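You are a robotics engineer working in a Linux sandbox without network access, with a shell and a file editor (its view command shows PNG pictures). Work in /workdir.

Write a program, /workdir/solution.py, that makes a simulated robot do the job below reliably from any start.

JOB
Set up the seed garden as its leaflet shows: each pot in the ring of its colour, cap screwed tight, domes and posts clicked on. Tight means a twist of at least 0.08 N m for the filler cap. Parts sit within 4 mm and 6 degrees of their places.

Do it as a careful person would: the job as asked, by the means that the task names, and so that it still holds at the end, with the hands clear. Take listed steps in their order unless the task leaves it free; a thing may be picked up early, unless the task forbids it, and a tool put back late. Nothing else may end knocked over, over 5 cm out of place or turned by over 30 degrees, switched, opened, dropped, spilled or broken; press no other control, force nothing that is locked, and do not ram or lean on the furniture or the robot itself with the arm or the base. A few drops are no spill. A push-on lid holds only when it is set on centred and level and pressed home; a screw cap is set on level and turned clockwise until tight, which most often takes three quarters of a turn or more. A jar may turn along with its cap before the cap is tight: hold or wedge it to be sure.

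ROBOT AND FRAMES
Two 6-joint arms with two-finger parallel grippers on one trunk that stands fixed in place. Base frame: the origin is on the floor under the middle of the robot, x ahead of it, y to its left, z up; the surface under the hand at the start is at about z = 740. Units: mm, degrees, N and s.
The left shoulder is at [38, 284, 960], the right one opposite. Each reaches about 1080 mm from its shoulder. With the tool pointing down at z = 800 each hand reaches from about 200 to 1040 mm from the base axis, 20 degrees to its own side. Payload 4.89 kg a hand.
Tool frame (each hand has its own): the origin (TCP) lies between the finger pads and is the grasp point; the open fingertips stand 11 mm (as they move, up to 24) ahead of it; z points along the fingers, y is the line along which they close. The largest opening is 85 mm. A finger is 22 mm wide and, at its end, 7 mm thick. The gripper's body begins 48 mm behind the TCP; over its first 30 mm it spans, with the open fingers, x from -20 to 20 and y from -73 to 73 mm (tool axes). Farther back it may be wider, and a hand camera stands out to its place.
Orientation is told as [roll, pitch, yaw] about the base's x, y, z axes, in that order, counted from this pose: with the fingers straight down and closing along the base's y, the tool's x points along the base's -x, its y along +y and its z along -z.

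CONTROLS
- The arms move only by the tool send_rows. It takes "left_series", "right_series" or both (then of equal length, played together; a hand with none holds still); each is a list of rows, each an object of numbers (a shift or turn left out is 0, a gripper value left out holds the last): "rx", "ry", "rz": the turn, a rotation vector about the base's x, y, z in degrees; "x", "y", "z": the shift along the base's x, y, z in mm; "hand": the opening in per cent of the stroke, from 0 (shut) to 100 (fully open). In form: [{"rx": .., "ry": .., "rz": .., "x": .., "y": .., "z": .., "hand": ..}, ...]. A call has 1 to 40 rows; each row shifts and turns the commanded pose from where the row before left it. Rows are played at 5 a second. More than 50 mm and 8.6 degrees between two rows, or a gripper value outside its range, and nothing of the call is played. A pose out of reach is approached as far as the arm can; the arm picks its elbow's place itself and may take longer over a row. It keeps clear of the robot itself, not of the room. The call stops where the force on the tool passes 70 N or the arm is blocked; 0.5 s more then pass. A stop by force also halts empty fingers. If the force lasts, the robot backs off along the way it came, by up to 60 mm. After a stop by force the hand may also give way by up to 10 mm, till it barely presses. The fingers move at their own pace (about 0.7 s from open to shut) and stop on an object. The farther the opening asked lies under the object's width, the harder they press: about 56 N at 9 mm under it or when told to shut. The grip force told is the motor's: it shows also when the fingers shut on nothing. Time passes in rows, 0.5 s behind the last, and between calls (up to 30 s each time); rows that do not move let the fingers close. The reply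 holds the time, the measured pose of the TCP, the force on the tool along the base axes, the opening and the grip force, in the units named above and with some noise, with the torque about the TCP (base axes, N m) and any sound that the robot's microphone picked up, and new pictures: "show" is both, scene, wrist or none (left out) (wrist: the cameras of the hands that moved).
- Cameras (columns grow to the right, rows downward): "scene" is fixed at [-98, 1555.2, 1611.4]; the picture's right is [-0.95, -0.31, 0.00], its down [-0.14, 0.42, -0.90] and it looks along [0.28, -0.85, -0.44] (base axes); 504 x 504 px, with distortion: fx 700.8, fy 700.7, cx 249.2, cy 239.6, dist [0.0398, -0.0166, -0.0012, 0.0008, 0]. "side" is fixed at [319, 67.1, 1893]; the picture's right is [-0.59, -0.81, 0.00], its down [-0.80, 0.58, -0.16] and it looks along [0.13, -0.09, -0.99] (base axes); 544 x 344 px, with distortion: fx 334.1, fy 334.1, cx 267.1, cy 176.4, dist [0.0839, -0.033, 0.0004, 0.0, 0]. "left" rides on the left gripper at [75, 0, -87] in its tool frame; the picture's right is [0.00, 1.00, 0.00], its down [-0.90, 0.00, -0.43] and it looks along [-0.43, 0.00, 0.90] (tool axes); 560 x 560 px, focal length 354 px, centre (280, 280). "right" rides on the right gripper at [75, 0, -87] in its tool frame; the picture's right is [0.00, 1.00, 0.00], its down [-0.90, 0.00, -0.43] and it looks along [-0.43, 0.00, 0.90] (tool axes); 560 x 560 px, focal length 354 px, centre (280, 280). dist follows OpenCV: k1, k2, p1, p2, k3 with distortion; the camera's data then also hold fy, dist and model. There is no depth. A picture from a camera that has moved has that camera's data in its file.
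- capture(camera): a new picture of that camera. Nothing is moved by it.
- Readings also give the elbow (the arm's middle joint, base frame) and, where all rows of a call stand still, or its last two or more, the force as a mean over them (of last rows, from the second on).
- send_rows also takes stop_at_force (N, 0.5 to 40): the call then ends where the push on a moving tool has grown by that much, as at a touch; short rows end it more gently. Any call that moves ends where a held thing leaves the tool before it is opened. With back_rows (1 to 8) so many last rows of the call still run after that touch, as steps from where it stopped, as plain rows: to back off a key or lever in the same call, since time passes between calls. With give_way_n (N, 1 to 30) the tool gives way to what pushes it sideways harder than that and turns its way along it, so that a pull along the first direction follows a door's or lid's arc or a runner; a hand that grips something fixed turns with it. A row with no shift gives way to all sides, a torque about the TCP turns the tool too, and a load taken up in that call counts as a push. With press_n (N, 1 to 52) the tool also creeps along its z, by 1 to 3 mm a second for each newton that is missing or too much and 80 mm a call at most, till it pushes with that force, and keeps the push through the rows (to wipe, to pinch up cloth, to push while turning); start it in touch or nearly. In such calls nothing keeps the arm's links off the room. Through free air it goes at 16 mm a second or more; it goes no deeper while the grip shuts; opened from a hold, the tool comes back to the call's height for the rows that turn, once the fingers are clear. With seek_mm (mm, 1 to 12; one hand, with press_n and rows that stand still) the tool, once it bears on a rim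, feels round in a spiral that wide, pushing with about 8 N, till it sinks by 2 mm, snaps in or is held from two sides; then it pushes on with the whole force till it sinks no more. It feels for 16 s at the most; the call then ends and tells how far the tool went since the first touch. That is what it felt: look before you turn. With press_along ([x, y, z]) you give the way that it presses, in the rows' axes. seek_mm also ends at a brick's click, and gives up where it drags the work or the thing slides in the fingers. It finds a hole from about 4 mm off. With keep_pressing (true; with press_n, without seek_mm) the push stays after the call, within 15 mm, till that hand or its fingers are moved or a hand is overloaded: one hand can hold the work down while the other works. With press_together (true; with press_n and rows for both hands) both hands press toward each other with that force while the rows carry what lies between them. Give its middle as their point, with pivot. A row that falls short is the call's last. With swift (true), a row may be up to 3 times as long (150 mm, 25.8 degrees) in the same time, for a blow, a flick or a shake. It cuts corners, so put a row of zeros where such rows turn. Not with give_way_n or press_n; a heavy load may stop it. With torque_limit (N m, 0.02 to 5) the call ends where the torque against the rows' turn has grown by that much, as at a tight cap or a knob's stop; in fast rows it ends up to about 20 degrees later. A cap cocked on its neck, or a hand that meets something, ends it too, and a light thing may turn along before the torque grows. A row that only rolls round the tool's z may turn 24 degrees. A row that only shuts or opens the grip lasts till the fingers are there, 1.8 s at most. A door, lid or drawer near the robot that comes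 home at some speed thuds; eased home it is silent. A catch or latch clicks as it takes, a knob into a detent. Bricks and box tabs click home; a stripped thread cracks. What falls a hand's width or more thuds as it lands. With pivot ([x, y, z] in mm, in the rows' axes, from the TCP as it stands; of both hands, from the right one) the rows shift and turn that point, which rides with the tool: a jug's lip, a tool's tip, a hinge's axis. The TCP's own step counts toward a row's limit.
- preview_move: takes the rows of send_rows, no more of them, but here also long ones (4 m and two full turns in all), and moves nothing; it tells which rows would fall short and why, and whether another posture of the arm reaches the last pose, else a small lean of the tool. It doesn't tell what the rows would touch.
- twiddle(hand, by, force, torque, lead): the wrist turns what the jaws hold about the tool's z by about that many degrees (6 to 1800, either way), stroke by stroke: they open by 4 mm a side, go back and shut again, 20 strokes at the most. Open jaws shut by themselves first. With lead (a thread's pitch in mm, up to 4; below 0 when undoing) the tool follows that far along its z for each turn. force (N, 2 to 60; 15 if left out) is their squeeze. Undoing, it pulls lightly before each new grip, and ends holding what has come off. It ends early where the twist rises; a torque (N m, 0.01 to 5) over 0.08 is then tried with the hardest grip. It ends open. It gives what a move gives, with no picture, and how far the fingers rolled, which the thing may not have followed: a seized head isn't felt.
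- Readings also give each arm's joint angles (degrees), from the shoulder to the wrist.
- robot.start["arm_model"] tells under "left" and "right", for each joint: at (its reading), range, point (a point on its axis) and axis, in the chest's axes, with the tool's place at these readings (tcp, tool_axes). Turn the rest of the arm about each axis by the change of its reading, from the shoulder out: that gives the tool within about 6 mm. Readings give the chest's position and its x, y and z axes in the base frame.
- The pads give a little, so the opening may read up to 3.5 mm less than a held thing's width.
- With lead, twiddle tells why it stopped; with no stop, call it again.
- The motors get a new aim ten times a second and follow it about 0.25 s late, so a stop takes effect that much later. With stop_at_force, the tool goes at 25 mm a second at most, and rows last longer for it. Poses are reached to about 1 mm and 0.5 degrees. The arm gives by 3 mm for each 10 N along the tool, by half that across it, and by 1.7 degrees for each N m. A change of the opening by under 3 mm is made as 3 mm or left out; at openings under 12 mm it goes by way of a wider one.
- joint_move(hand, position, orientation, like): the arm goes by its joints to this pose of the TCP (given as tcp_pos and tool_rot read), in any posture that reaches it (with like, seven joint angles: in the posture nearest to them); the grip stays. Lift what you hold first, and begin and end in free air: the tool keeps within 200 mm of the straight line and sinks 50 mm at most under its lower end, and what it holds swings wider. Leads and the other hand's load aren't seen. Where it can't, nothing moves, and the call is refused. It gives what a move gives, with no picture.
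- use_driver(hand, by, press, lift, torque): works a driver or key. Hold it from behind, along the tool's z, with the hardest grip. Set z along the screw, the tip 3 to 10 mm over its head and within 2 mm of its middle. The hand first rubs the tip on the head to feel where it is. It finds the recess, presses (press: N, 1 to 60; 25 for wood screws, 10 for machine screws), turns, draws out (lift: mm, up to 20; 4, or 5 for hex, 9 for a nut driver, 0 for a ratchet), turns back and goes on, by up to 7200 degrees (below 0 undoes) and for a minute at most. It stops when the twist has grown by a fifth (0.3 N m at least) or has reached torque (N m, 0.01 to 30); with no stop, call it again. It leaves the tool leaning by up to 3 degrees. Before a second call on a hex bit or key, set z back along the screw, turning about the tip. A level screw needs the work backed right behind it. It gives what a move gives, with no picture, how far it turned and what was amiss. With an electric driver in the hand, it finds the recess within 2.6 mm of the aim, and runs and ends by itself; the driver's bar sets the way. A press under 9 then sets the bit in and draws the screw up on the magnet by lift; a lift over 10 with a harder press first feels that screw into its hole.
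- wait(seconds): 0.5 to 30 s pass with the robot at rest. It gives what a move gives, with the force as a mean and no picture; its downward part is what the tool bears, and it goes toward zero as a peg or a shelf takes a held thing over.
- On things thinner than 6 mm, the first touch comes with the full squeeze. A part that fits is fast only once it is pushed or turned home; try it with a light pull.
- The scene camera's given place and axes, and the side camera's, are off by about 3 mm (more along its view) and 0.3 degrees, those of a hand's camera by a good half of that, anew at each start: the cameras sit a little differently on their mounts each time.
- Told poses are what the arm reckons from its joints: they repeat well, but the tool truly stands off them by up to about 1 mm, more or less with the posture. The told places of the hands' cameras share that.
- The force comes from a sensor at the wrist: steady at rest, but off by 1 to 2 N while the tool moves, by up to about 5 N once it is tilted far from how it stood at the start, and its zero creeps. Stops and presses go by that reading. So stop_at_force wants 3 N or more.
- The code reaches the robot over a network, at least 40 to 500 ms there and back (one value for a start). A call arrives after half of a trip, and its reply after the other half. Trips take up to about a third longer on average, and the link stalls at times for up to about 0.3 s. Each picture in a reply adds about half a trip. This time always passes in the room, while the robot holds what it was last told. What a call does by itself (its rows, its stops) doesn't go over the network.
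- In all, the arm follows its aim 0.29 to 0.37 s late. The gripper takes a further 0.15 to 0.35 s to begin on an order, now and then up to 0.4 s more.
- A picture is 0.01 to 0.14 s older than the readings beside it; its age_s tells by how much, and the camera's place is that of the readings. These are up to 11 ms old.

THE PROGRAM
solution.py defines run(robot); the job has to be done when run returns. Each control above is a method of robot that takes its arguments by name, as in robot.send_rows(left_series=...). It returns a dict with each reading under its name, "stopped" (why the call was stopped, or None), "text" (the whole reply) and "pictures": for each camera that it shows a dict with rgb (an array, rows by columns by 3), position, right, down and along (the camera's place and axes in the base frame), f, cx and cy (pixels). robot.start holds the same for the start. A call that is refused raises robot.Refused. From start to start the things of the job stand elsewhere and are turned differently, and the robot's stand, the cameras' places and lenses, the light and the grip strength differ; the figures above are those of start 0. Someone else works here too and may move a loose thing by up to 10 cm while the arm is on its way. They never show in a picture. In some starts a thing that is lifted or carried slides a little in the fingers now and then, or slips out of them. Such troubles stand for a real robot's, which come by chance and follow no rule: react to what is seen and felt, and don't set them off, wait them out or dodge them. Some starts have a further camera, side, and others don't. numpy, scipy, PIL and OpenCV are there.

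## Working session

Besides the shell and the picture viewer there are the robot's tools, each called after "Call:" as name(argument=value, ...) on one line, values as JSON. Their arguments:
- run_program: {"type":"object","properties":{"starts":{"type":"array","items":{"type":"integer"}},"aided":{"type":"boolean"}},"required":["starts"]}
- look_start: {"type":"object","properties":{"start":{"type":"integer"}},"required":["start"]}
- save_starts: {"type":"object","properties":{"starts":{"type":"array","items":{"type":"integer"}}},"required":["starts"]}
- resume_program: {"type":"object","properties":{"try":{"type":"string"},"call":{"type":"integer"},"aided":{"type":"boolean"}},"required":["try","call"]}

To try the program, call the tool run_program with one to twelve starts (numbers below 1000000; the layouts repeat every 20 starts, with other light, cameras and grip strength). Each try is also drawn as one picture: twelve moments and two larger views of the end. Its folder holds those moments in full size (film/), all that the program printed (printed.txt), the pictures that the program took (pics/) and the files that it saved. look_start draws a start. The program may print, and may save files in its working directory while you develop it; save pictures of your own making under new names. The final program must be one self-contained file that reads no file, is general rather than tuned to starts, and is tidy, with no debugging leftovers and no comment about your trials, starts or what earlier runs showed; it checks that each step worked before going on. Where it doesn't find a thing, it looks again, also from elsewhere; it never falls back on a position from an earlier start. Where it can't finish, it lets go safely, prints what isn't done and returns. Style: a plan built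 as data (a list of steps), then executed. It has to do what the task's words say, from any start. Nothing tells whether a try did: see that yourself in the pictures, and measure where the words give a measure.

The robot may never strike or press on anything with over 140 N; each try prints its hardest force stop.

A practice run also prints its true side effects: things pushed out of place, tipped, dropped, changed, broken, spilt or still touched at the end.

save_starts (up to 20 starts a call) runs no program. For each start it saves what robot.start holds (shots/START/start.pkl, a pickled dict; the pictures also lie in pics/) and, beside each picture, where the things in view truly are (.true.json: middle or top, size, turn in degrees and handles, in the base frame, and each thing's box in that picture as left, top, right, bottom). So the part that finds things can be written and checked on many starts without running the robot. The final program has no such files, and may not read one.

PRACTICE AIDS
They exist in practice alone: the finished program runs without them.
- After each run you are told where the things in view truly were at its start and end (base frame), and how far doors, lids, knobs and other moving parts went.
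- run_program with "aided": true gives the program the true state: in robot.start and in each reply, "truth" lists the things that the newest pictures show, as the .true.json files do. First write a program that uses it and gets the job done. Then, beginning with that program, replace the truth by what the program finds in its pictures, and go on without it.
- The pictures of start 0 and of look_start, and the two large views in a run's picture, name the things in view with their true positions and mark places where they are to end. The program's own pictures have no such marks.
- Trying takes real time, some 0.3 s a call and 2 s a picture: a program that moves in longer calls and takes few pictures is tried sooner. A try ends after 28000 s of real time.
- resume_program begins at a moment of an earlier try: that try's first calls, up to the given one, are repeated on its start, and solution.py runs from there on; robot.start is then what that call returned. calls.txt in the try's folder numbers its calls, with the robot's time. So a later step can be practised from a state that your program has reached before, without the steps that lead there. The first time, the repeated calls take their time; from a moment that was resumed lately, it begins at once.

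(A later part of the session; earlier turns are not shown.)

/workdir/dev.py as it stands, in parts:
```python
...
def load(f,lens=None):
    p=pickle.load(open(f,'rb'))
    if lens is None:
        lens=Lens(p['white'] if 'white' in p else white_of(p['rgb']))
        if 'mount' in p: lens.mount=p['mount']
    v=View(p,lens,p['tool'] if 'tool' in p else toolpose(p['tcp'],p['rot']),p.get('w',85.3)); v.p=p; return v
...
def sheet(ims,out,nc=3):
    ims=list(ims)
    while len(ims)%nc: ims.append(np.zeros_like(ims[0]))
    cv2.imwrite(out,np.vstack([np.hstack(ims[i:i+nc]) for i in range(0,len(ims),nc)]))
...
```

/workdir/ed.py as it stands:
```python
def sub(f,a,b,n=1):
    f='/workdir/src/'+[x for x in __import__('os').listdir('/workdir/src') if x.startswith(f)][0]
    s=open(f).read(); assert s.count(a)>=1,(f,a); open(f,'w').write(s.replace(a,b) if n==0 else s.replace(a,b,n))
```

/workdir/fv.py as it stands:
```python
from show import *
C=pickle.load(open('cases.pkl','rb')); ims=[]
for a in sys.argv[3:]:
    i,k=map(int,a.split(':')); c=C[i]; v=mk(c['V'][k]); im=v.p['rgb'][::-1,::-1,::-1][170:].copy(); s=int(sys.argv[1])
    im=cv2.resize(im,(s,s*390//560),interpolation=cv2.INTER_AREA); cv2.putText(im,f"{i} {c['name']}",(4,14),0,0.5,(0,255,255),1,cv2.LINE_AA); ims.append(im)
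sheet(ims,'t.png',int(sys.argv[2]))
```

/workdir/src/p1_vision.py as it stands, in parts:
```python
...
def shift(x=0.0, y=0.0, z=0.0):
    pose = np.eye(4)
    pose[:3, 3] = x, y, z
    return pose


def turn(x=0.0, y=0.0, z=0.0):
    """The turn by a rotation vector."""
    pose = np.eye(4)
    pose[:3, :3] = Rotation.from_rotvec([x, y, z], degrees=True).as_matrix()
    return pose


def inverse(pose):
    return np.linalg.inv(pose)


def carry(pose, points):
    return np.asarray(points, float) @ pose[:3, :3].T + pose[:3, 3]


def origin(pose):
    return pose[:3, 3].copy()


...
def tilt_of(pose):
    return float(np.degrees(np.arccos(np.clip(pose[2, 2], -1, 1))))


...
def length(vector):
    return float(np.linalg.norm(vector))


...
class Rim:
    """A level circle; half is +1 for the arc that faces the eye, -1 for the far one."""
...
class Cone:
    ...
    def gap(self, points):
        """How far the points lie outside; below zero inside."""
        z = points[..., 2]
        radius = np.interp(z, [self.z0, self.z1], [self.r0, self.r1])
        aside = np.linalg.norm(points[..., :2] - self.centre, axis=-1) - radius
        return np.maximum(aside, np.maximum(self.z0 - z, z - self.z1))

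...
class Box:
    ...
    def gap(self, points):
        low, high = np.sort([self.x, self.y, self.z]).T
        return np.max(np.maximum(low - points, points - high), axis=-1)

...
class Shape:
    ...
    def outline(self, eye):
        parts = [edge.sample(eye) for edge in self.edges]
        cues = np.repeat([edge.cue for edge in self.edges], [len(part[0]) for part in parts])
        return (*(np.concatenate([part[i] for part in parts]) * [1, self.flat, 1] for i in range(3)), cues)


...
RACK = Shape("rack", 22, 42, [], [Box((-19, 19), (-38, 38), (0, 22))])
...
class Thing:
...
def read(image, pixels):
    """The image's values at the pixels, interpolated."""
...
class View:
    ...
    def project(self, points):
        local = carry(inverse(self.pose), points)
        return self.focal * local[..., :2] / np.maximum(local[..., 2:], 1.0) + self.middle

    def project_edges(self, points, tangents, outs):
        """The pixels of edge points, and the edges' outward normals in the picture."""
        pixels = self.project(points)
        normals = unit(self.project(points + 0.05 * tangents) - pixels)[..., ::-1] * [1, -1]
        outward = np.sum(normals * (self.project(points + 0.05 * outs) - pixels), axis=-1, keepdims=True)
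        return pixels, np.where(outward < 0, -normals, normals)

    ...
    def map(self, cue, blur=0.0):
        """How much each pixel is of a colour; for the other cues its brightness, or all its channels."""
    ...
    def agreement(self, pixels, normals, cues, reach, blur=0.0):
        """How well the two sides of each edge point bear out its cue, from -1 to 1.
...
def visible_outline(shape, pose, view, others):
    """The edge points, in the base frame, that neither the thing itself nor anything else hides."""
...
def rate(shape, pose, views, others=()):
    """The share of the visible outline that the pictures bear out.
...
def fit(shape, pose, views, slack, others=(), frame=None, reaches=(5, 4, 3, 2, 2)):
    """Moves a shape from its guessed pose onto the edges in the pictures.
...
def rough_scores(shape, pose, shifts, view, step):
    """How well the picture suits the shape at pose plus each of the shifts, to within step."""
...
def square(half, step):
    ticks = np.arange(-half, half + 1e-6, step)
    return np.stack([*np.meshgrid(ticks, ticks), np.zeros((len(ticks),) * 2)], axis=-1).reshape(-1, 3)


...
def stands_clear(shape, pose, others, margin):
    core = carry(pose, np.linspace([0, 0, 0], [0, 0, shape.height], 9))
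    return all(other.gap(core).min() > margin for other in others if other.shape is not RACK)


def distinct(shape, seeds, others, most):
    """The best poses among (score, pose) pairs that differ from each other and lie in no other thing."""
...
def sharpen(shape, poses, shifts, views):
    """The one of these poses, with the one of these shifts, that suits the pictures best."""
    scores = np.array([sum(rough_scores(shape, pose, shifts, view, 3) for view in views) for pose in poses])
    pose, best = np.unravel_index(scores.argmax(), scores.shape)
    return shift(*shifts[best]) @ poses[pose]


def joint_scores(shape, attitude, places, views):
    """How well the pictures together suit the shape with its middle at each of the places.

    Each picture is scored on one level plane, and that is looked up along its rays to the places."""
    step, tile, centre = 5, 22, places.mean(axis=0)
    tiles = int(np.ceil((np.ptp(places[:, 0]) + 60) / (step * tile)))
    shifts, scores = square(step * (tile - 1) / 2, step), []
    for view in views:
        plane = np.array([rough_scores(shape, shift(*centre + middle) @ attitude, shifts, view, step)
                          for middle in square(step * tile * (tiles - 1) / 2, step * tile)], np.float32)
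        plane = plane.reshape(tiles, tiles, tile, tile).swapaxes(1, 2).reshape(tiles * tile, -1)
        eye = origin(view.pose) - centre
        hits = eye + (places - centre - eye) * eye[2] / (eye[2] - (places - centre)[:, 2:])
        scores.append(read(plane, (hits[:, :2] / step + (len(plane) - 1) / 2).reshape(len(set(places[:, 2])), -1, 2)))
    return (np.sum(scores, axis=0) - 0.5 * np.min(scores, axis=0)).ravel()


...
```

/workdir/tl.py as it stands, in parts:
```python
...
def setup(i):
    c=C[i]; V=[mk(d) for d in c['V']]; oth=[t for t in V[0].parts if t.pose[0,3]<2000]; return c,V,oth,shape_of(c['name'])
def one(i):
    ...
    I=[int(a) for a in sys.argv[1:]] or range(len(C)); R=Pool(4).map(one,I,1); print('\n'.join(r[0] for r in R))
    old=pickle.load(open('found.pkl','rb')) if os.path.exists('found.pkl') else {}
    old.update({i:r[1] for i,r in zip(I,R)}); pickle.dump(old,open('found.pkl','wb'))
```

```bash
cd /workdir; sed -n 420,432p src/p1_vision.py; cat show.py; python3 - <<'E'
import pickle,numpy as np
C=pickle.load(open('cases.pkl','rb'))
for i,c in enumerate(C):
    t=c['truth']; print(i,c['name'][:8],'?' if not t else f"d{(np.array(t['centre'])-c['centre'])[:2].round().astype(int)} z{t['centre'][2]:.0f} t{t['tilt']}",end=' | ')
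E
uptime; ps aux --sort=-%cpu | head -4
```

```text
    def map(self, cue, blur=0.0):
        """How much each pixel is of a colour; for the other cues its brightness, or all its channels."""
        if (cue, blur) not in self.maps:
            if blur:
                image = cv2.GaussianBlur(self.map(cue), (0, 0), blur).reshape(self.map(cue).shape)
            elif cue not in COLOURS:
                image = self.rgb if cue == "any" else self.rgb.mean(axis=2, keepdims=True)
            else:
                hue, saturation, value = cv2.split(cv2.cvtColor(self.rgb, cv2.COLOR_RGB2HSV))
                middle, tolerance, drift, s_low, s_high, v_low, v_high = COLOURS[cue]
                glare = np.clip((value - 0.82) / 0.15, 0, 1)    # it shifts hues and washes them out
                middle, tolerance, s_low = middle + drift * glare, tolerance + 10 * glare, s_low * (1 - 0.4 * glare)
                margins = [(tolerance - np.abs((hue - middle + 180) % 360 - 180)) / 4,
"""show.py RUN out size ncols n[c|r|p]...   c=crop to fits, r=raw, p=all parts, z=zoom raw round fits"""
from dev import *
from PIL import Image
SH={s.name:s for s in [v for v in list(globals().values()) if isinstance(v,Shape)]+list(POTS.values())}
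SH.update({**{k: v for k, v in list(globals().items()) if isinstance(v, Shape)}, **{f'{k}[{c}]': s for k, v in list(globals().items()) if isinstance(v, dict) and k!='SH' for c, s in v.items() if isinstance(s, Shape)}})
SH.update({'L:'+k: v.toppled for k, v in list(SH.items()) if v.round and all(isinstance(c, Cone) for c in v.solids)})
def views(run):
    D=pickle.load(open(run+'/views.pkl','rb')); fs=sorted((f for f in glob.glob(run+'/pics/*.png') if ('left' in f or 'right' in f) and not os.path.basename(f).startswith('000')),key=lambda f:int(os.path.basename(f).split('_')[0]))
    fs=fs[len(fs)-len(D['views']):]
    for d,f in zip(D['views'],fs): d['file']=f
    return {d['n']:d for d in D['views']},D['fits']
N=shift(75.08,0,-87.1); N[:3,:3]=Rotation.from_matrix(np.array([[0,1,0],[-.9026,0,-.4305],[-.4305,0,.9026]]).T).as_matrix()
def mk(d,rig=None):
    p=dict(f=d['f'],cx=d['mid'][0]+.5,cy=d['mid'][1]+.5,rgb=np.array(Image.open(d['file']).convert('RGB')))
    if 'rig' in d: rig=Rig(**(rig or d['rig']))
    else: rig=Rig(inverse(d['tool'])@d['told']@(d['mount'] if rig is None else rig),white=d['white'])
    v=View(p,rig,d['tool'],d['w']); v.p=p; v.n=d['n']; v.parts=[Thing(SH[n],P) for n,P,_ in d['parts']]; v.d=d; return v
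def runof(r): return r if '/' in r else glob.glob(f'runs/{int(r.split("_")[0]):03d}_start{r.split("_")[1] if "_" in r else "*"}')[0]
if __name__=='__main__':
    run,out,size,nc=runof(sys.argv[1]),sys.argv[2],int(sys.argv[3]),int(sys.argv[4]); V,F=views(run); ims=[]
    for a in sys.argv[5:]:
        n=int(a.rstrip('crpz')); fs=[f for f in F if n in f[0]]; v=mk(V[n],fs[-1][4] if fs else None)
        th=[Thing(SH[f[1]],f[2],f[3]) for f in fs]
        oth=[p for p in v.parts if all(p.shape.solids is not t.shape.solids or length(origin(p.pose)-origin(t.pose))>25 for t in th)]
        if 'p' in a: oth=v.parts; th=[t for t in oth if t.shape.edges]
        ims.append(overlay(v,[] if 'r' in a else th,oth,size,'c' in a or 'z' in a,label=f'{n} '+' '.join(f'{t.shape.name[:6]} {t.score:.2f}' for t in th[:3]),dots='z' not in a))
    sheet(ims,out,nc)
0 float d[ 29 -33] z756 t108 | 1 cap d[-55  67] z758 t0 | 2 orange p d[-20 -23] z780 t0 | 3 purple p d[-116 -180] z767 t80 | 4 sponge 1 d[-17 -76] z783 t0 | 5 sponge 3 d[-35 -68] z783 t0 | 6 sponge 4 d[ -2 -52] z839 t86 | 7 dome 1 ? | 8 dome 2 d[ -60 -137] z771 t98 | 9 dome 4 d[ -4 -83] z844 t0 | 10 post 1 ? | 11 post 2 ? | 12 lamp bar d[ 2 -3] z757 t0 | 13 float d[-7 71] z790 t0 | 14 cap d[3 1] z758 t0 | 15 orange p d[-19 -24] z780 t0 | 16 purple p d[-28 -38] z782 t25 | 17 sponge 1 d[ 29 -97] z761 t85 | 18 sponge 3 d[-19  -3] z760 t86 | 19 sponge 4 d[  9 -92] z862 t0 | 20 dome 1 ? | 21 dome 2 d[-103 -118] z772 t112 | 22 dome 3 d[ -8 -86] z765 t0 | 23 dome 4 d[  8 -45] z772 t137 | 24 post 1 ? | 25 post 2 ? | 26 lamp bar d[-74 -29] z757 t0 | 27 float d[-14  68] z790 t0 | 28 cap d[ 17 106] z758 t0 | 29 orange p d[-97 -66] z767 t80 | 30 purple p d[-115 -141] z774 t103 | 31 sponge 1 d[ -39 -121] z781 t113 | 32 sponge 3 d[ -63 -141] z772 t108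 | 33 sponge 4 d[ -2 -81] z862 t0 | 34 dome 1 d[-42 -56] z783 t0 | 35 dome 2 ? | 36 dome 3 d[  0 -29] z765 t0 | 37 dome 4 d[  27 -133] z771 t145 | 38 post 1 ? | 39 post 2 ? | 40 lamp bar d[-55  30] z768 t40 | 41 float d[50 23] z754 t88 | 42 cap d[-16  24] z758 t0 | 43 orange p d[-106  -38] z767 t80 | 44 purple p d[-15 -21] z780 t0 | 45 sponge 1 d[-14 -98] z772 t61 | 46 sponge 3 d[ -7 -85] z862 t0 | 47 sponge 4 d[1 0] z783 t0 | 48 dome 1 ? | 49 dome 2 d[-10 -25] z765 t0 | 50 dome 3 d[  -5 -148] z765 t180 | 51 dome 4 d[ 1 -1] z765 t0 | 52 post 1 ? | 53 post 2 ? | 54 float d[1 0] z790 t0 | 55 cap d[-29  64] z837 t0 | 56 orange p d[-66 -15] z767 t80 | 57 purple p d[-199  -52] z757 t80 | 58 sponge 1 d[ -38 -119] z780 t108 | 59 sponge 3 d[115 -93] z751 t86 | 60 sponge 4 d[ -6 -74] z782 t32 | 61 dome 1 d[-49 -66] z765 t0 | 62 dome 2 ? | 63 dome 3 d[   0 -136] z765 t180 | 64 dome 4 d[-10 -55] z771 t98 | 65 post 1 ? | 66 post 2 ? | 67 lamp bar d[-155  -11] z763 t2 |  09:22:52 up 17:02,  0 users,  load average: 0.00, 0.00, 0.00
USER       PID %CPU %MEM    VSZ   RSS TTY      STAT START   TIME COMMAND
root         1  0.3  0.3  66112 13960 ?        S<Ll Dec29   3:05 /process_api --firecracker-init --addr 0.0.0.0:2024 --max-ws-buffer-size 32768 --block-local-connections --log-vsock-port 5002 --control-vsock-port 5001 --listen-vsock-port 2024 --tcp-readiness-only --auth-required
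root      9806  0.0  0.0      0     0 ?        I    09:22   0:00 [kdamond.0]
```

```bash
cd /workdir; cat > /tmp/pf.py <<'E'
import cProfile,pstats,sys
sys.argv=sys.argv[:1]
from tl import *
pr=cProfile.Profile(); pr.enable(); print(one(3)[0]); pr.disable()
pstats.Stats(pr).sort_stats('cumtime').print_stats(22)
E
OMP_NUM_THREADS=1 OPENBLAS_NUM_THREADS=1 PYTHONPATH=. python3 /tmp/pf.py | cut -c1-150
```

```text
Traceback (most recent call last):
  File "/tmp/pf.py", line 3, in <module>
    from tl import *
  File "/workdir/tl.py", line 1, in <module>
    from show import *
  File "/workdir/show.py", line 2, in <module>
    from dev import *
  File "/workdir/dev.py", line 3, in <module>
    exec(open('/workdir/src/p1_vision.py').read())
    ~~~~^^^^^^^^^^^^^^^^^^^^^^^^^^^^^^^^^^^^^^^^^^
  File "<string>", line 12, in <module>
ModuleNotFoundError: No module named 'cv2'
```

```bash
cd /workdir; echo $PYTHONPATH; cp /tmp/pf.py pf.py; OMP_NUM_THREADS=1 OPENBLAS_NUM_THREADS=1 python3 pf.py | cut -c1-150
```

```text
3 purple p z767 t80: [0]0.87 t78 OK2 [1]0.65 t175 near17 130s
         6524733 function calls (6524209 primitive calls) in 129.899 seconds

   Ordered by: cumulative time
   List reduced from 589 to 22 due to restriction <22>

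   ncalls  tottime  percall  cumtime  percall filename:lineno(function)
        1    0.001    0.001  129.900  129.900 /workdir/tl.py:8(one)
        1    0.560    0.560  129.794  129.794 <string>:663(locate)
      186    6.148    0.033  116.806    0.628 <string>:646(joint_scores)
     9360   11.112    0.001  110.438    0.012 <string>:582(rough_scores)
     9642    2.622    0.000   60.509    0.006 <string>:439(agreement)
    60660    9.958    0.000   32.665    0.001 <string>:446(<genexpr>)
    52332    0.582    0.000   32.455    0.001 <string>:362(read)
    88517   31.660    0.000   31.660    0.000 {method 'reduce' of 'numpy.ufunc' objects}
    38693   13.641    0.000   22.988    0.001 <string>:397(project)
    11707    0.036    0.000   20.718    0.002 {method 'max' of 'numpy.ndarray' objects}
    52332   15.378    0.000   15.378    0.000 {remap}
    64678    8.434    0.000    8.456    0.000 <string>:36(carry)
    10770    0.035    0.000    7.659    0.001 {method 'mean' of 'numpy.ndarray' objects}
      286    0.237    0.001    7.145    0.025 <string>:476(visible_outline)
     5774    0.440    0.000    6.607    0.001 <string>:333(gap)
       16    0.011    0.001    6.452    0.403 <string>:530(fit)
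      192    0.002    0.000    5.109    0.027 <string>:511(match)
     9646    0.205    0.000    4.551    0.000 <string>:236(outline)
     5162    0.696    0.000    3.209    0.001 <string>:195(gap)
```

```bash
cd /workdir; python3 fv.py 500 3 10:0 11:0 24:0 25:0 38:0 39:0 52:0 53:0 65:0
```

```text
(no output)
```

View /workdir/t.png

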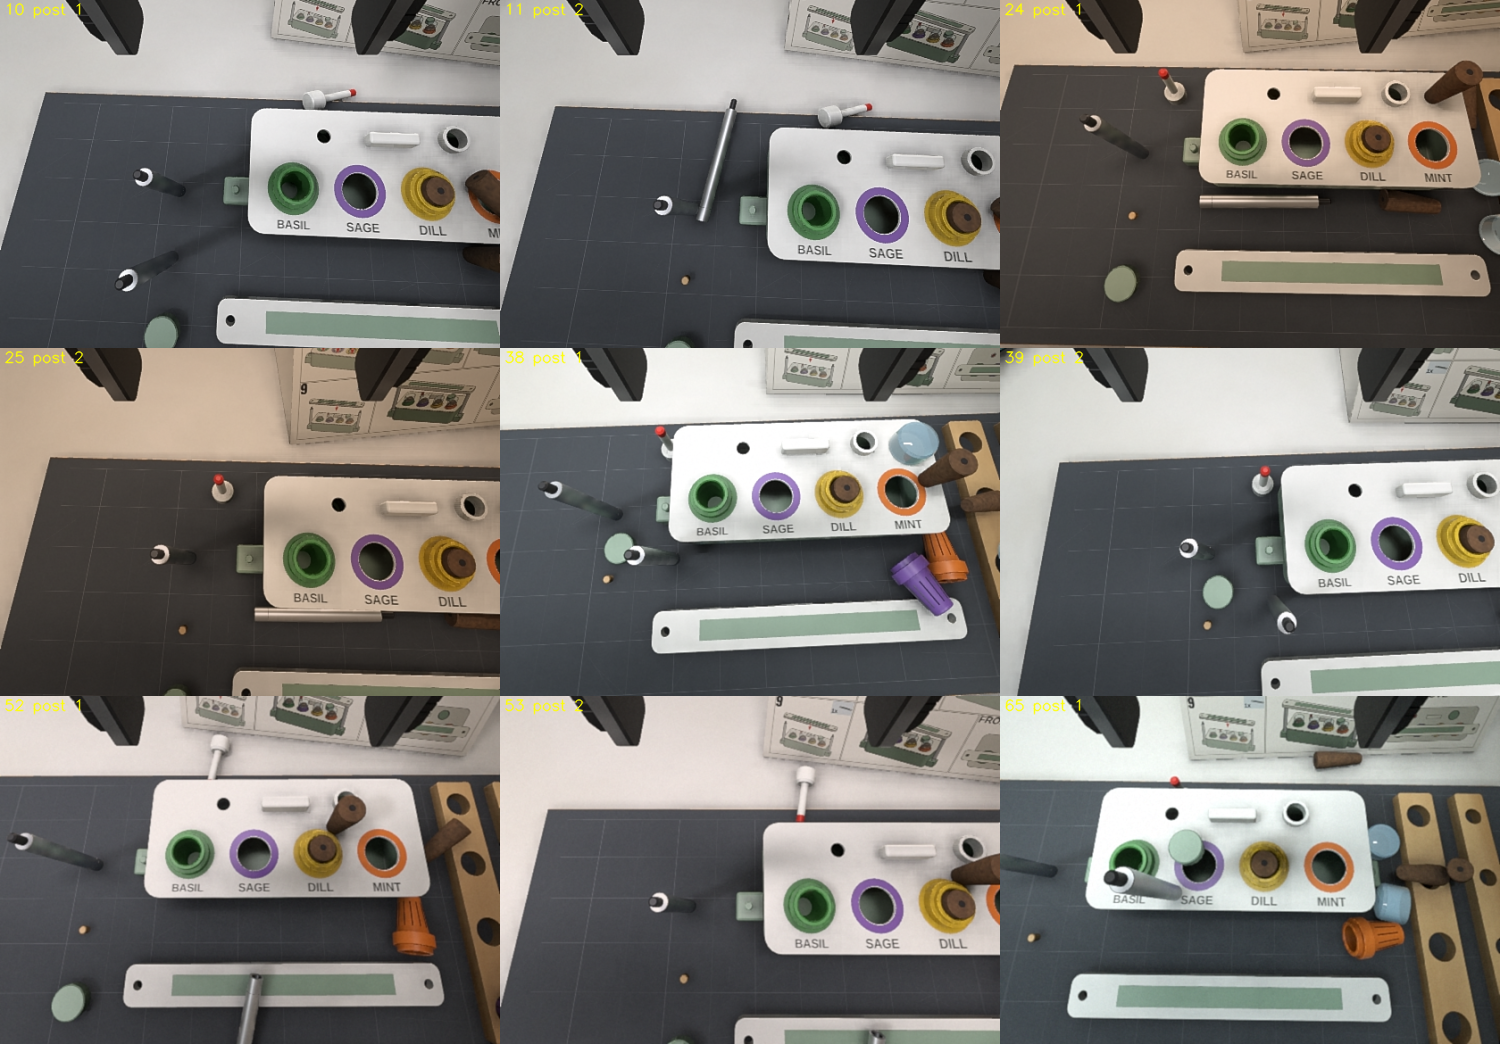

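```bash
cd /workdir; cat > /tmp/e.py <<'E'
import sys; sys.path.insert(0,'/workdir')
from ed import sub
s=open('/workdir/src/p1_vision.py').read()
i=s.index('def joint_scores')
s=s[:i]+'''class Sweep:
    """Scores a shape quickly with its middle at each of many places, on a coarse grid laid over one picture."""
    CELL, CELLS, WAYS = 3, 300, 16

    def __init__(self, view, places):
        self.view, self.tiles, self.responses = view, [], {}
        cells = np.clip(self.cell(view.project(places)), 30, self.CELLS - 30) @ [1, self.CELLS]
        tiles = (places[:, :2] - places[:, :2].min(axis=0)) // 95 @ [1, 100]
        for chosen in (np.flatnonzero(tiles == tile) for tile in set(tiles)):
            self.tiles.append((chosen, places[chosen].mean(axis=0), *np.unique(cells[chosen], return_inverse=True)))

    def cell(self, pixels):
        return np.rint((pixels - self.view.middle) / self.CELL + self.CELLS / 2).astype(int)

    def response(self, cue):
        """How well each cell suits an edge of that cue, for each way that the edge may face."""
        if cue not in self.responses:
            pixels = self.view.middle + self.CELL * (np.indices((self.CELLS,) * 2).T - self.CELLS / 2)
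            angles = np.linspace(0, 2 * np.pi, self.WAYS, endpoint=False)
            self.responses[cue] = np.ravel([
                self.view.agreement(pixels, np.broadcast_to(normal, pixels.shape), np.repeat(cue, self.CELLS), 3, 1.5)
                .clip(-0.3) * read(self.view.free, pixels) for normal in np.c_[np.cos(angles), np.sin(angles)]
            ]).astype(np.float32) * (0.6 if cue == "any" else 1)
        return self.responses[cue]

    def scores(self, shape, attitude):
        result = np.zeros(sum(len(chosen) for chosen, *_ in self.tiles))
        for chosen, middle, cells, back in self.tiles:
            pose = shift(*middle) @ attitude
            points, tangents, outs, cues = shape.outline(carry(inverse(pose), origin(self.view.pose)))
            pixels, normals = self.view.project_edges(carry(pose, points), *[tangents, outs] @ pose[:3, :3].T)
            ways = np.rint(np.arctan2(*normals.T[::-1]) * self.WAYS / (2 * np.pi)).astype(int) % self.WAYS
            offsets = np.c_[np.rint((pixels - self.view.project(middle)) / self.CELL).astype(int), ways]
            offsets = offsets @ self.CELLS ** np.arange(3)
            total = sum(self.response(cue).take(offsets[cues == cue, None] + cells, mode="clip").sum(axis=0)
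                        for cue in set(cues))
            result[chosen] = total[back] / np.where(cues == "any", 0.6, 1).sum()
        return result


def locate(shape, views, centre, half, others):
    """Round things of this shape at any height and in any attitude, from three pictures; the best first."""
    middle = shift(z=shape.height / 2)
    places = np.concatenate([centre + square(half, 4) + [0, 0, z] for z in np.arange(-6, 92 + shape.height / 2, 6)])
    if shape.tint:
        shows = [read(view.map(shape.tint, 5), view.project(places).reshape(-1, 2 * half // 4 + 1, 2)) for view in views]
        places = places[np.median(shows, axis=0).ravel() > 0.25]
    for other in others:
        if other.shape is not RACK:
            places = places[other.gap(places) > 3]
    if not len(places):
        return []
    sweeps, seeds, found = [Sweep(view, places) for view in views], [], []
    step = np.degrees(16 / max(shape.height, 2 * shape.radius))
    for tilt in np.linspace(0, 180, round(180 / max(step, 11)) + 1):
        for angle in np.linspace(0, 360, int(360 * np.sin(np.radians(tilt)) / step) + 1, endpoint=False):
            attitude = turn(z=angle) @ turn(y=tilt) @ turn(z=-angle) @ inverse(middle)
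            scores = np.array([sweep.scores(shape.toppled if tilt else shape, attitude) for sweep in sweeps])
            scores = scores.sum(axis=0) - 0.5 * scores.min(axis=0)
            for _ in range(2 if tilt else 8):
                best = places[scores.argmax()]
                seeds.append((scores.max() + 0.2 * (not tilt), shift(*best) @ attitude))
                scores[np.abs(places - best).max(axis=1) < 25] = 0
    shifts = np.array(list(product(range(-4, 5, 2), repeat=3)))
    for pose in distinct(shape, seeds, others, 16):
        swing = 4 if tilt_of(pose) > 1 else 0
        look, leans = (shape.toppled, (-step / 3, 0, step / 3)) if swing else (shape, (0,))
        poses = [pose @ middle @ turn(*lean) @ inverse(middle) for lean in product(leans, leans)]
        pose = sharpen(look, poses, shifts, views)
        pose = fit(look, pose, views, (4, 4, 4, swing, swing, swing), others, pose @ middle, (4, 3, 2, 2)).pose
        scores = sorted(rate(look, pose, [view], others) for view in views)
        if stands_clear(shape, pose, others, 2):
            found.append(Thing(look, pose, np.average(scores, weights=(1, 3, 2)) - 0.01 * swing))
    return sorted(found, key=lambda thing: -thing.score)
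'''
open('/workdir/src/p1_vision.py','w').write(s)
E
python3 /tmp/e.py; sed -i 's/Pool(4)/Pool(2)/' tl.py; OMP_NUM_THREADS=1 OPENBLAS_NUM_THREADS=1 python3 pf.py | cut -c1-150 | head -24;  export OMP_NUM_THREADS=1 OPENBLAS_NUM_THREADS=1; python3 tl.py 0 8 11 17
```

```text
3 purple p z767 t80: [0]0.88 t78 OK1 [1]0.88 t79 OK1 14s
         1928625 function calls (1928119 primitive calls) in 13.715 seconds

   Ordered by: cumulative time
   List reduced from 624 to 22 due to restriction <22>

   ncalls  tottime  percall  cumtime  percall filename:lineno(function)
        1    0.000    0.000   13.716   13.716 /workdir/tl.py:8(one)
        1    0.028    0.028   13.622   13.622 <string>:686(locate)
      286    0.236    0.001    7.596    0.027 <string>:476(visible_outline)
     6204    0.463    0.000    7.106    0.001 <string>:333(gap)
       16    0.011    0.001    6.759    0.422 <string>:530(fit)
      192    0.002    0.000    5.394    0.028 <string>:511(match)
    44557    4.675    0.000    4.675    0.000 {method 'reduce' of 'numpy.ufunc' objects}
      558    0.197    0.000    3.829    0.007 <string>:671(scores)
     3276    0.017    0.000    3.440    0.001 {built-in method builtins.sum}
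     5212    0.723    0.000    3.334    0.001 <string>:195(gap)
       64    0.009    0.000    2.627    0.041 <string>:491(rate)
     7097    0.961    0.000    2.627    0.000 <string>:150(gap)
      906    0.118    0.000    2.003    0.002 <string>:439(agreement)
     6708    0.117    0.000    1.923    0.000 <string>:680(<genexpr>)
     4476    0.023    0.000    1.593    0.000 <string>:660(response)
0 float z756 t108: [0]0.79 t111 OK1 [1]0.77 t109 OK1 25s
8 dome 2 z771 t98: [0]0.72 t52 x z774 [1]0.72 t51 x z774 9s
11 post 2 ?: [0]0.76 t0 x z827 [1]0.30 t38 x z908 46s
17 sponge 1 z761 t85: [0]0.74 t86 OK1 [1]0.72 t80 OK1 11s
```

```bash
cd /workdir; cat > /tmp/e.py <<'E'
import sys; sys.path.insert(0,'/workdir')
from ed import sub
sub('p1','''        low, high = np.sort([self.x, self.y, self.z]).T
        return np.max(np.maximum(low - points, points - high), axis=-1)
''','''        return np.max([abs(points[..., axis] - (first + last) / 2) - abs(last - first) / 2
                       for axis, (first, last) in enumerate((self.x, self.y, self.z))], axis=0)
''')
E
python3 /tmp/e.py; export OMP_NUM_THREADS=1 OPENBLAS_NUM_THREADS=1; time python3 tl.py $(python3 -c "print(*[i for i in range(68) if i not in (12,26,40,67)])")
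```

```text
0 float z756 t108: [0]0.79 t111 OK1 [1]0.77 t109 OK1 21s
1 cap z758 t0: [0]0.87 t0 OK1 [1]0.72 t177 near2 7s
2 orange p z780 t0: [0]0.92 t4 OK1 [1]0.91 t2 OK0 12s
3 purple p z767 t80: [0]0.88 t78 OK1 [1]0.88 t79 OK1 10s
4 sponge 1 z783 t0: [0]0.94 t0 OK1 [1]0.88 t0 OK2 10s
5 sponge 3 z783 t0: [0]0.91 t0 OK2 [1]0.71 t1 OK2 9s
6 sponge 4 z839 t86: [0]0.93 t0 OK2o [1]0.71 t84 OK1 7s
7 dome 1 ?: [0]0.64 t55 x z775 [1]0.63 t122 x z773 6s
8 dome 2 z771 t98: [0]0.72 t52 x z774 [1]0.72 t51 x z774 7s
9 dome 4 z844 t0: [0]0.65 t20 near2 [1]0.48 t39 near4 6s
10 post 1 ?: [0]0.85 t0 x z828 [1]0.51 t157 x z779 42s
11 post 2 ?: [0]0.76 t0 x z827 [1]0.30 t38 x z908 42s
13 float z790 t0: [0]0.92 t0 OK1 [1]0.80 t0 OK1 22s
14 cap z758 t0: [0]0.91 t0 OK1 [1]0.76 t175 near1 7s
15 orange p z780 t0: [0]0.90 t4 OK1 [1]0.90 t5 OK2 12s
16 purple p z782 t25: [0]0.87 t24 OK1 [1]0.84 t13 OK3 9s
17 sponge 1 z761 t85: [0]0.74 t86 OK1 [1]0.72 t80 OK1 8s
18 sponge 3 z760 t86: [0]0.68 t64 near6 [1]0.56 t125 near8 9s
19 sponge 4 z862 t0: [0]0.56 t24 near13 [1]0.48 t26 near13 8s
20 dome 1 ?: [0]1.00 t0 x z766 [1]0.53 t0 x z790 6s
21 dome 2 z772 t112: [0]0.68 t115 OK1 [1]0.65 t68 near5 7s
22 dome 3 z765 t0: [0]1.00 t0 x z766 [1]0.99 t0 OK1 6s
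23 dome 4 z772 t137: [0]0.75 t0 near2 [1]0.69 t141 OK1 6s
24 post 1 ?: [0]0.50 t19 x z772 [1]0.47 t52 x z747 44s
25 post 2 ?: [0]0.77 t0 x z828 [1]0.33 t152 x z849 42s
27 float z790 t0: [0]0.92 t0 OK1 [1]0.68 t175 x z732 22s
28 cap z758 t0: [0]0.91 t0 OK1 [1]0.64 t170 near2 7s
29 orange p z767 t80: [0]0.80 t76 OK2 [1]0.78 t80 OK2 11s
30 purple p z774 t103: [0]0.71 t103 OK1 [1]0.70 t104 OK1 9s
31 sponge 1 z781 t113: [0]0.70 t124 OK3 [1]0.68 t149 near19 9s
32 sponge 3 z772 t108: [0]0.72 t148 x z765 [1]0.69 t117 OK1o 9s
33 sponge 4 z862 t0: [0]0.53 t23 near12 [1]0.51 t25 near13 8s
34 dome 1 z783 t0: [0]0.95 t0 OK1 [1]0.85 t177 near6 5s
35 dome 2 ?: [0]0.48 t43 x z847 [1]0.46 t136 x z843 4s
36 dome 3 z765 t0: [0]0.96 t0 OK1 [1]0.92 t0 OK1o 5s
37 dome 4 z771 t145: [0]0.95 t0 OK1o [1]0.80 t176 near5o 5s
38 post 1 ?: [0]0.31 t143 x z902 [1]0.18 t25 x z908 44s
39 post 2 ?: [0]0.82 t0 x z828 [1]0.40 t11 x z821 45s
41 float z754 t88: [0]0.44 t160 x z747 [1]0.34 t145 x z769 22s
42 cap z758 t0: [0]0.72 t6 OK1 [1]0.63 t161 near3 7s
43 orange p z767 t80: [0]0.84 t78 OK1 [1]0.84 t79 OK1 11s
44 purple p z780 t0: [0]0.89 t5 OK2 [1]0.89 t6 OK2 8s
45 sponge 1 z772 t61: [0]0.76 t58 OK1 [1]0.53 t46 OK1 8s
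46 sponge 3 z862 t0: [0]0.52 t24 near12 [1]0.51 t22 near12 7s
47 sponge 4 z783 t0: [0]0.95 t0 OK1 [1]0.85 t4 OK2 7s
48 dome 1 ?: [0]0.98 t0 x z766 [1]0.59 t0 x z789 6s
49 dome 2 z765 t0: [0]0.99 t0 OK2 [1]0.53 t0 x z790 6s
50 dome 3 z765 t180: [0]0.98 t0 x z766 [1]0.97 t0 near7 5s
51 dome 4 z765 t0: [0]0.99 t0 OK2o [1]0.99 t0 near7o 5s
52 post 1 ?: [0]0.44 t141 x z896 [1]0.33 t22 x z881 42s
53 post 2 ?: [0]0.45 t161 x z761 [1]0.42 t160 x z796 45s
54 float z790 t0: [0]0.89 t0 OK1 [1]0.47 t150 x z740 22s
55 cap z837 t0: [0]0.42 t142 near11 [1]0.41 t39 near11 7s
56 orange p z767 t80: [0]0.80 t79 OK2 [1]0.80 t80 OK2 12s
57 purple p z757 t80: [0]0.65 t78 OK1 [1]0.64 t77 OK1 7s
58 sponge 1 z780 t108: [0]0.67 t26 x z747 [1]0.62 t111 OK1 9s
59 sponge 3 z751 t86: [0]0.80 t73 OK4 [1]0.71 t58 near5 8s
60 sponge 4 z782 t32: [0]0.72 t33 OK1 [1]0.65 t0 near18 8s
61 dome 1 z765 t0: [0]0.93 t0 OK1 [1]0.50 t176 near5 6s
62 dome 2 ?: [0]0.96 t0 x z767 [1]0.73 t18 x z766 6s
63 dome 3 z765 t180: [0]0.97 t0 x z767 [1]0.92 t0 near8 7s
64 dome 4 z771 t98: [0]0.98 t0 x z766 [1]0.81 t78 near5 [3]0.63 t102 OK2 6s
65 post 1 ?: [0]0.47 t149 x z762 [1]0.45 t144 x z745 43s
66 post 2 ?: [0]0.30 t165 x z891 [1]0.30 t34 x z908 45s
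real	7m40.137s
user	14m26.544s
sys	0m1.361s
```

```bash
cd /workdir; cat > fz.py <<'E'
from tl import *
# fz.py size ncol i[:k of found | t] ...  zoom in the 3 views round truth (t) or a find
F=pickle.load(open('found.pkl','rb')); ims=[]; S=int(sys.argv[1])
for a in sys.argv[3:]:
    i,k=a.split(':'); i=int(i); c,V,oth,sh=setup(i); dots=k.endswith('d'); k=k.rstrip('d')
    if k=='t': m=np.array(c['truth']['centre']); txt=f"{i} t{c['truth']['tilt']}"
    else: top,P,sc=F[i][int(k)]; m=carry(P,[0,0,sh.height/2]); txt=f"{i} f{k} t{tilt_of(P):.0f} {sc:.2f}"
    for v in V:
        p=v.project(m); r=max(32,0.62*sh.height); A=np.array([[S/2/r,0,S/2-(p[0]+.5)*S/2/r],[0,S/2/r,S/2-(p[1]+.5)*S/2/r]])
        im=cv2.warpAffine(v.p['rgb'][...,::-1].copy(),A,(S,S),flags=cv2.INTER_CUBIC)
        if dots:
            for q in v.project(visible_outline(sh.toppled if top else sh,P,v,oth)[0]): cv2.circle(im,tuple((A@[*q,1]).round().astype(int).tolist()),1,(0,0,255),-1)
        cv2.putText(im,txt,(3,13),0,0.45,(0,255,255),1,cv2.LINE_AA); ims.append(im)
sheet(ims,'t.png',int(sys.argv[2]))
E
python3 fz.py 165 9 8:t 21:t 23:t 37:t 50:t 63:t 64:t 61:t 49:t 9:t 7:0 35:0
```

```text
(no output)
```

View /workdir/t.png

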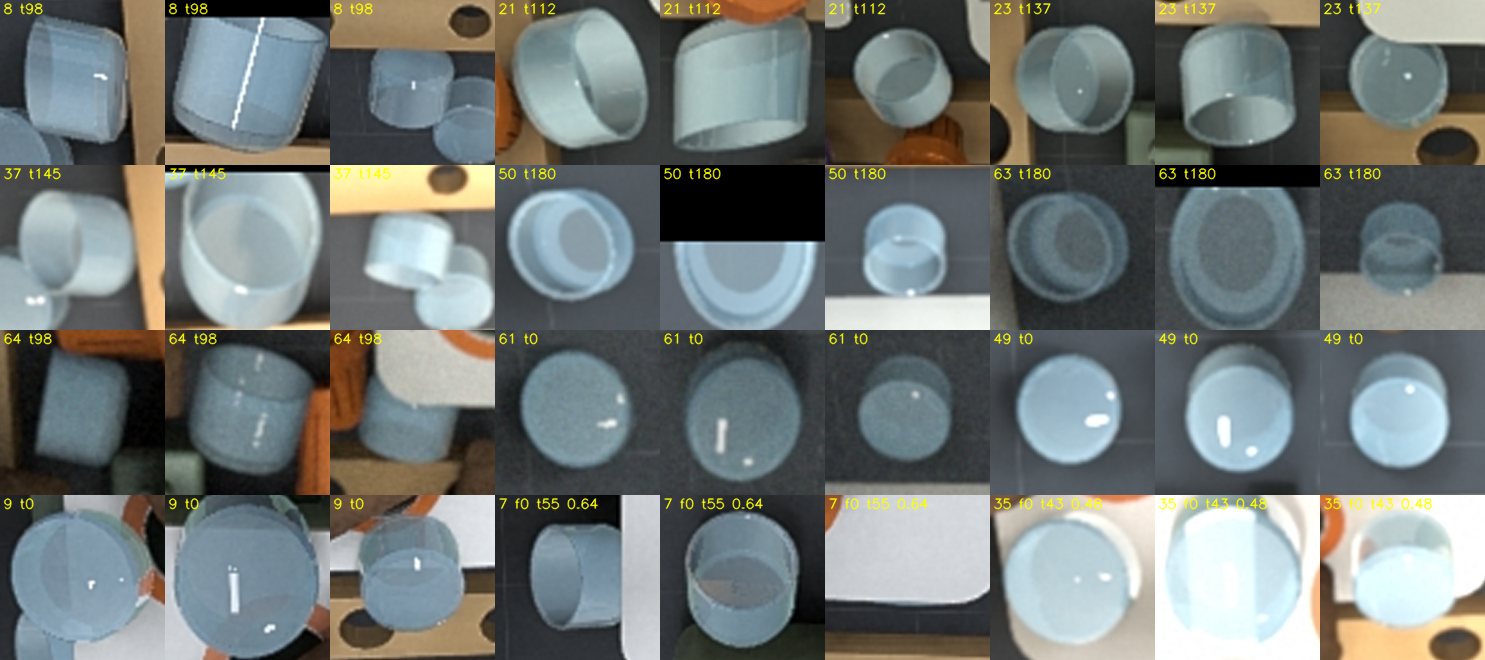

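```bash
cd /workdir; cat > /tmp/e.py <<'E'
import sys; sys.path.insert(0,'/workdir')
from ed import sub
sub('p1','''    core = carry(pose, np.linspace([0, 0, 0], [0, 0, shape.height], 9))''','''    core = carry(pose, np.linspace([0, 0, 6], [0, 0, shape.height - 6], 9))''')
sub('p1','''        tiles = (places[:, :2] - places[:, :2].min(axis=0)) // 95 @ [1, 100]''','''        tiles = (places - places.min(axis=0)) // [95, 95, 50] @ [1, 10, 100]''')
E
python3 /tmp/e.py; cat > t11.py <<'E'
from tl import *
for i in (11,24,25):
    c,V,oth,sh=setup(i)
    cen=np.r_[c['centre'][:2],750.5]; print(i,cen)
    places=cen+square(140,4)+[0,0,7.5]; S=[Sweep(v,places) for v in V]; middle=shift(z=78); R=[]
    for angle in range(0,360,6):
        att=turn(z=angle)@turn(y=90)@turn(z=-angle)@inverse(middle)
        sc=np.array([s.scores(sh.toppled,att) for s in S]); t=sc.sum(0)-.5*sc.min(0); k=t.argmax(); R.append((t[k],angle,places[k],sc[:,k],att))
    R.sort(key=lambda r:-r[0])
    for r in R[:3]:
        P=shift(*r[2])@r[4]; f=fit(sh.toppled,P,V,(4,4,4,4,4,4),oth,P@middle,(4,3,2,2))
        print('  ',round(r[0],2),r[1],r[2].round(),r[3].round(2),[round(rate(sh.toppled,f.pose,[v],oth),2) for v in V],carry(f.pose,[0,0,78]).round(),round(tilt_of(f.pose)))
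E
python3 t11.py
```

```text
11 [740.62309058 227.87767334 750.5       ]
   1.86 348 [777. 268. 758.] [0.64 0.73 0.81] [0.67, 0.61, 0.65] [774. 269. 758.] 91
   1.61 342 [777. 268. 758.] [0.63 0.55 0.71] [0.31, 0.36, 0.32] [775. 269. 758.] 91
   1.56 168 [761. 272. 758.] [0.6  0.65 0.62] [0.47, 0.41, 0.46] [759. 272. 758.] 89
24 [413.76580814 141.35340457 750.5       ]
   1.93 270 [398. 121. 758.] [0.85 0.74 0.68] [0.68, 0.66, 0.69] [396. 123. 757.] 91
   1.83 90 [338. 105. 758.] [0.71 0.8  0.66] [0.42, 0.44, 0.48] [335. 107. 764.] 92
   1.64 264 [306. 149. 758.] [0.61 0.69 0.65] [0.73, 0.46, 0.0] [311. 146. 757.] 90
25 [482.89183398 206.20835137 750.5       ]
   1.56 270 [395. 122. 758.] [0.72 0.36 0.67] [0.89, 0.38, 0.66] [396. 123. 758.] 90
   1.32 276 [403. 122. 758.] [0.68 0.29 0.5 ] [0.64, 0.51, 0.45] [403. 123. 762.] 90
   1.31 90 [399. 138. 758.] [0.6  0.35 0.54] [0.6, 0.45, 0.51] [396. 139. 757.] 90
```

```bash
cd /workdir; cat > t12.py <<'E'
from tl import *
F=pickle.load(open('found.pkl','rb')); mid=shift(z=15.5)
for i in (8,21,23,37,50,63,64,61,49,9,34):
    c,V,oth,sh=setup(i); t=c['truth']; cen=np.array(t['centre'],float); best=None
    for angle in (range(0,360,15) if 5<t['tilt']<175 else [0]):
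        P=shift(*cen)@turn(z=angle)@turn(y=t['tilt'])@inverse(mid); s=sum(rough_scores(sh.toppled,P,np.zeros((1,3)),v,3)[0] for v in V)
        if best is None or s>best[0]: best=(s,P)
    out=f"{i} t{t['tilt']}"
    for P in (best[1], best[1]@shift(z=26)@turn(x=180)):
        P=fit(sh.toppled,P,V,(4,4,4,4,4,4),oth,P@mid,(4,3,2,2)).pose
        out+=f" | t{tilt_of(P):.0f} d{length(carry(P,[0,0,15.5])-cen):.0f} "+' '.join(f"{rate(sh.toppled,P,[v],oth):.2f}" for v in V)+' M'
        for r in (17.5,18.3,19):
            M=replace(sh,edges=[Rim(0,r,'dark')],tint=None); out+=f" {rate(M,P,V,oth):.2f}"
        out+=f" n{sum(len(visible_outline(M,P,v,oth)[0]) for v in V)}"
    print(out)
E
python3 t12.py
```

```text
8 t98 | t96 d1 0.64 0.66 0.45 M 0.03 0.02 0.01 n42 | t80 d4 0.53 0.71 0.46 M 0.29 0.27 0.25 n81
21 t112 | t115 d1 0.66 0.51 0.90 M 0.23 0.20 0.11 n120 | t64 d4 0.65 0.45 0.89 M 0.00 0.00 0.00 n37
23 t137 | t140 d1 0.71 0.72 0.78 M 0.40 0.35 0.20 n110 | t40 d5 0.71 0.71 0.77 M 0.00 0.04 0.14 n25
37 t145 | t142 d2 0.55 0.70 0.58 M 0.18 0.19 0.19 n105 | t40 d6 0.57 0.71 0.57 M 0.00 0.00 0.03 n43
50 t180 | t179 d2 0.50 0.53 0.51 M 0.61 0.47 0.26 n99 | t1 d7 0.50 0.52 0.53 M 0.00 0.00 0.00 n13
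63 t180 | t179 d1 0.63 0.52 0.45 M 0.56 0.52 0.29 n109 | t2 d6 0.62 0.52 0.44 M 0.00 0.00 0.00 n11
64 t98 | t102 d2 0.77 0.89 0.00 M 0.19 0.13 0.09 n95 | t78 d5 0.55 0.89 0.94 M 0.00 0.00 0.00 n48
61 t0 | t2 d1 0.49 0.60 0.49 M 0.00 0.00 0.00 n9 | t178 d5 0.52 0.60 0.49 M 0.03 0.01 0.00 n120
49 t0 | t1 d1 0.50 0.50 0.50 M 0.00 0.00 0.00 n7 | t179 d5 0.50 0.50 0.50 M 0.06 0.01 0.00 n120
9 t0 | t0 d1 0.71 0.93 0.85 M 0.00 0.00 0.15 n12 | t179 d7 0.73 0.89 0.83 M 0.02 0.04 0.02 n120
34 t0 | t2 d1 0.85 0.89 0.90 M 0.00 0.00 0.00 n0 | t177 d6 0.85 0.89 0.90 M 0.02 0.01 0.04 n120
```

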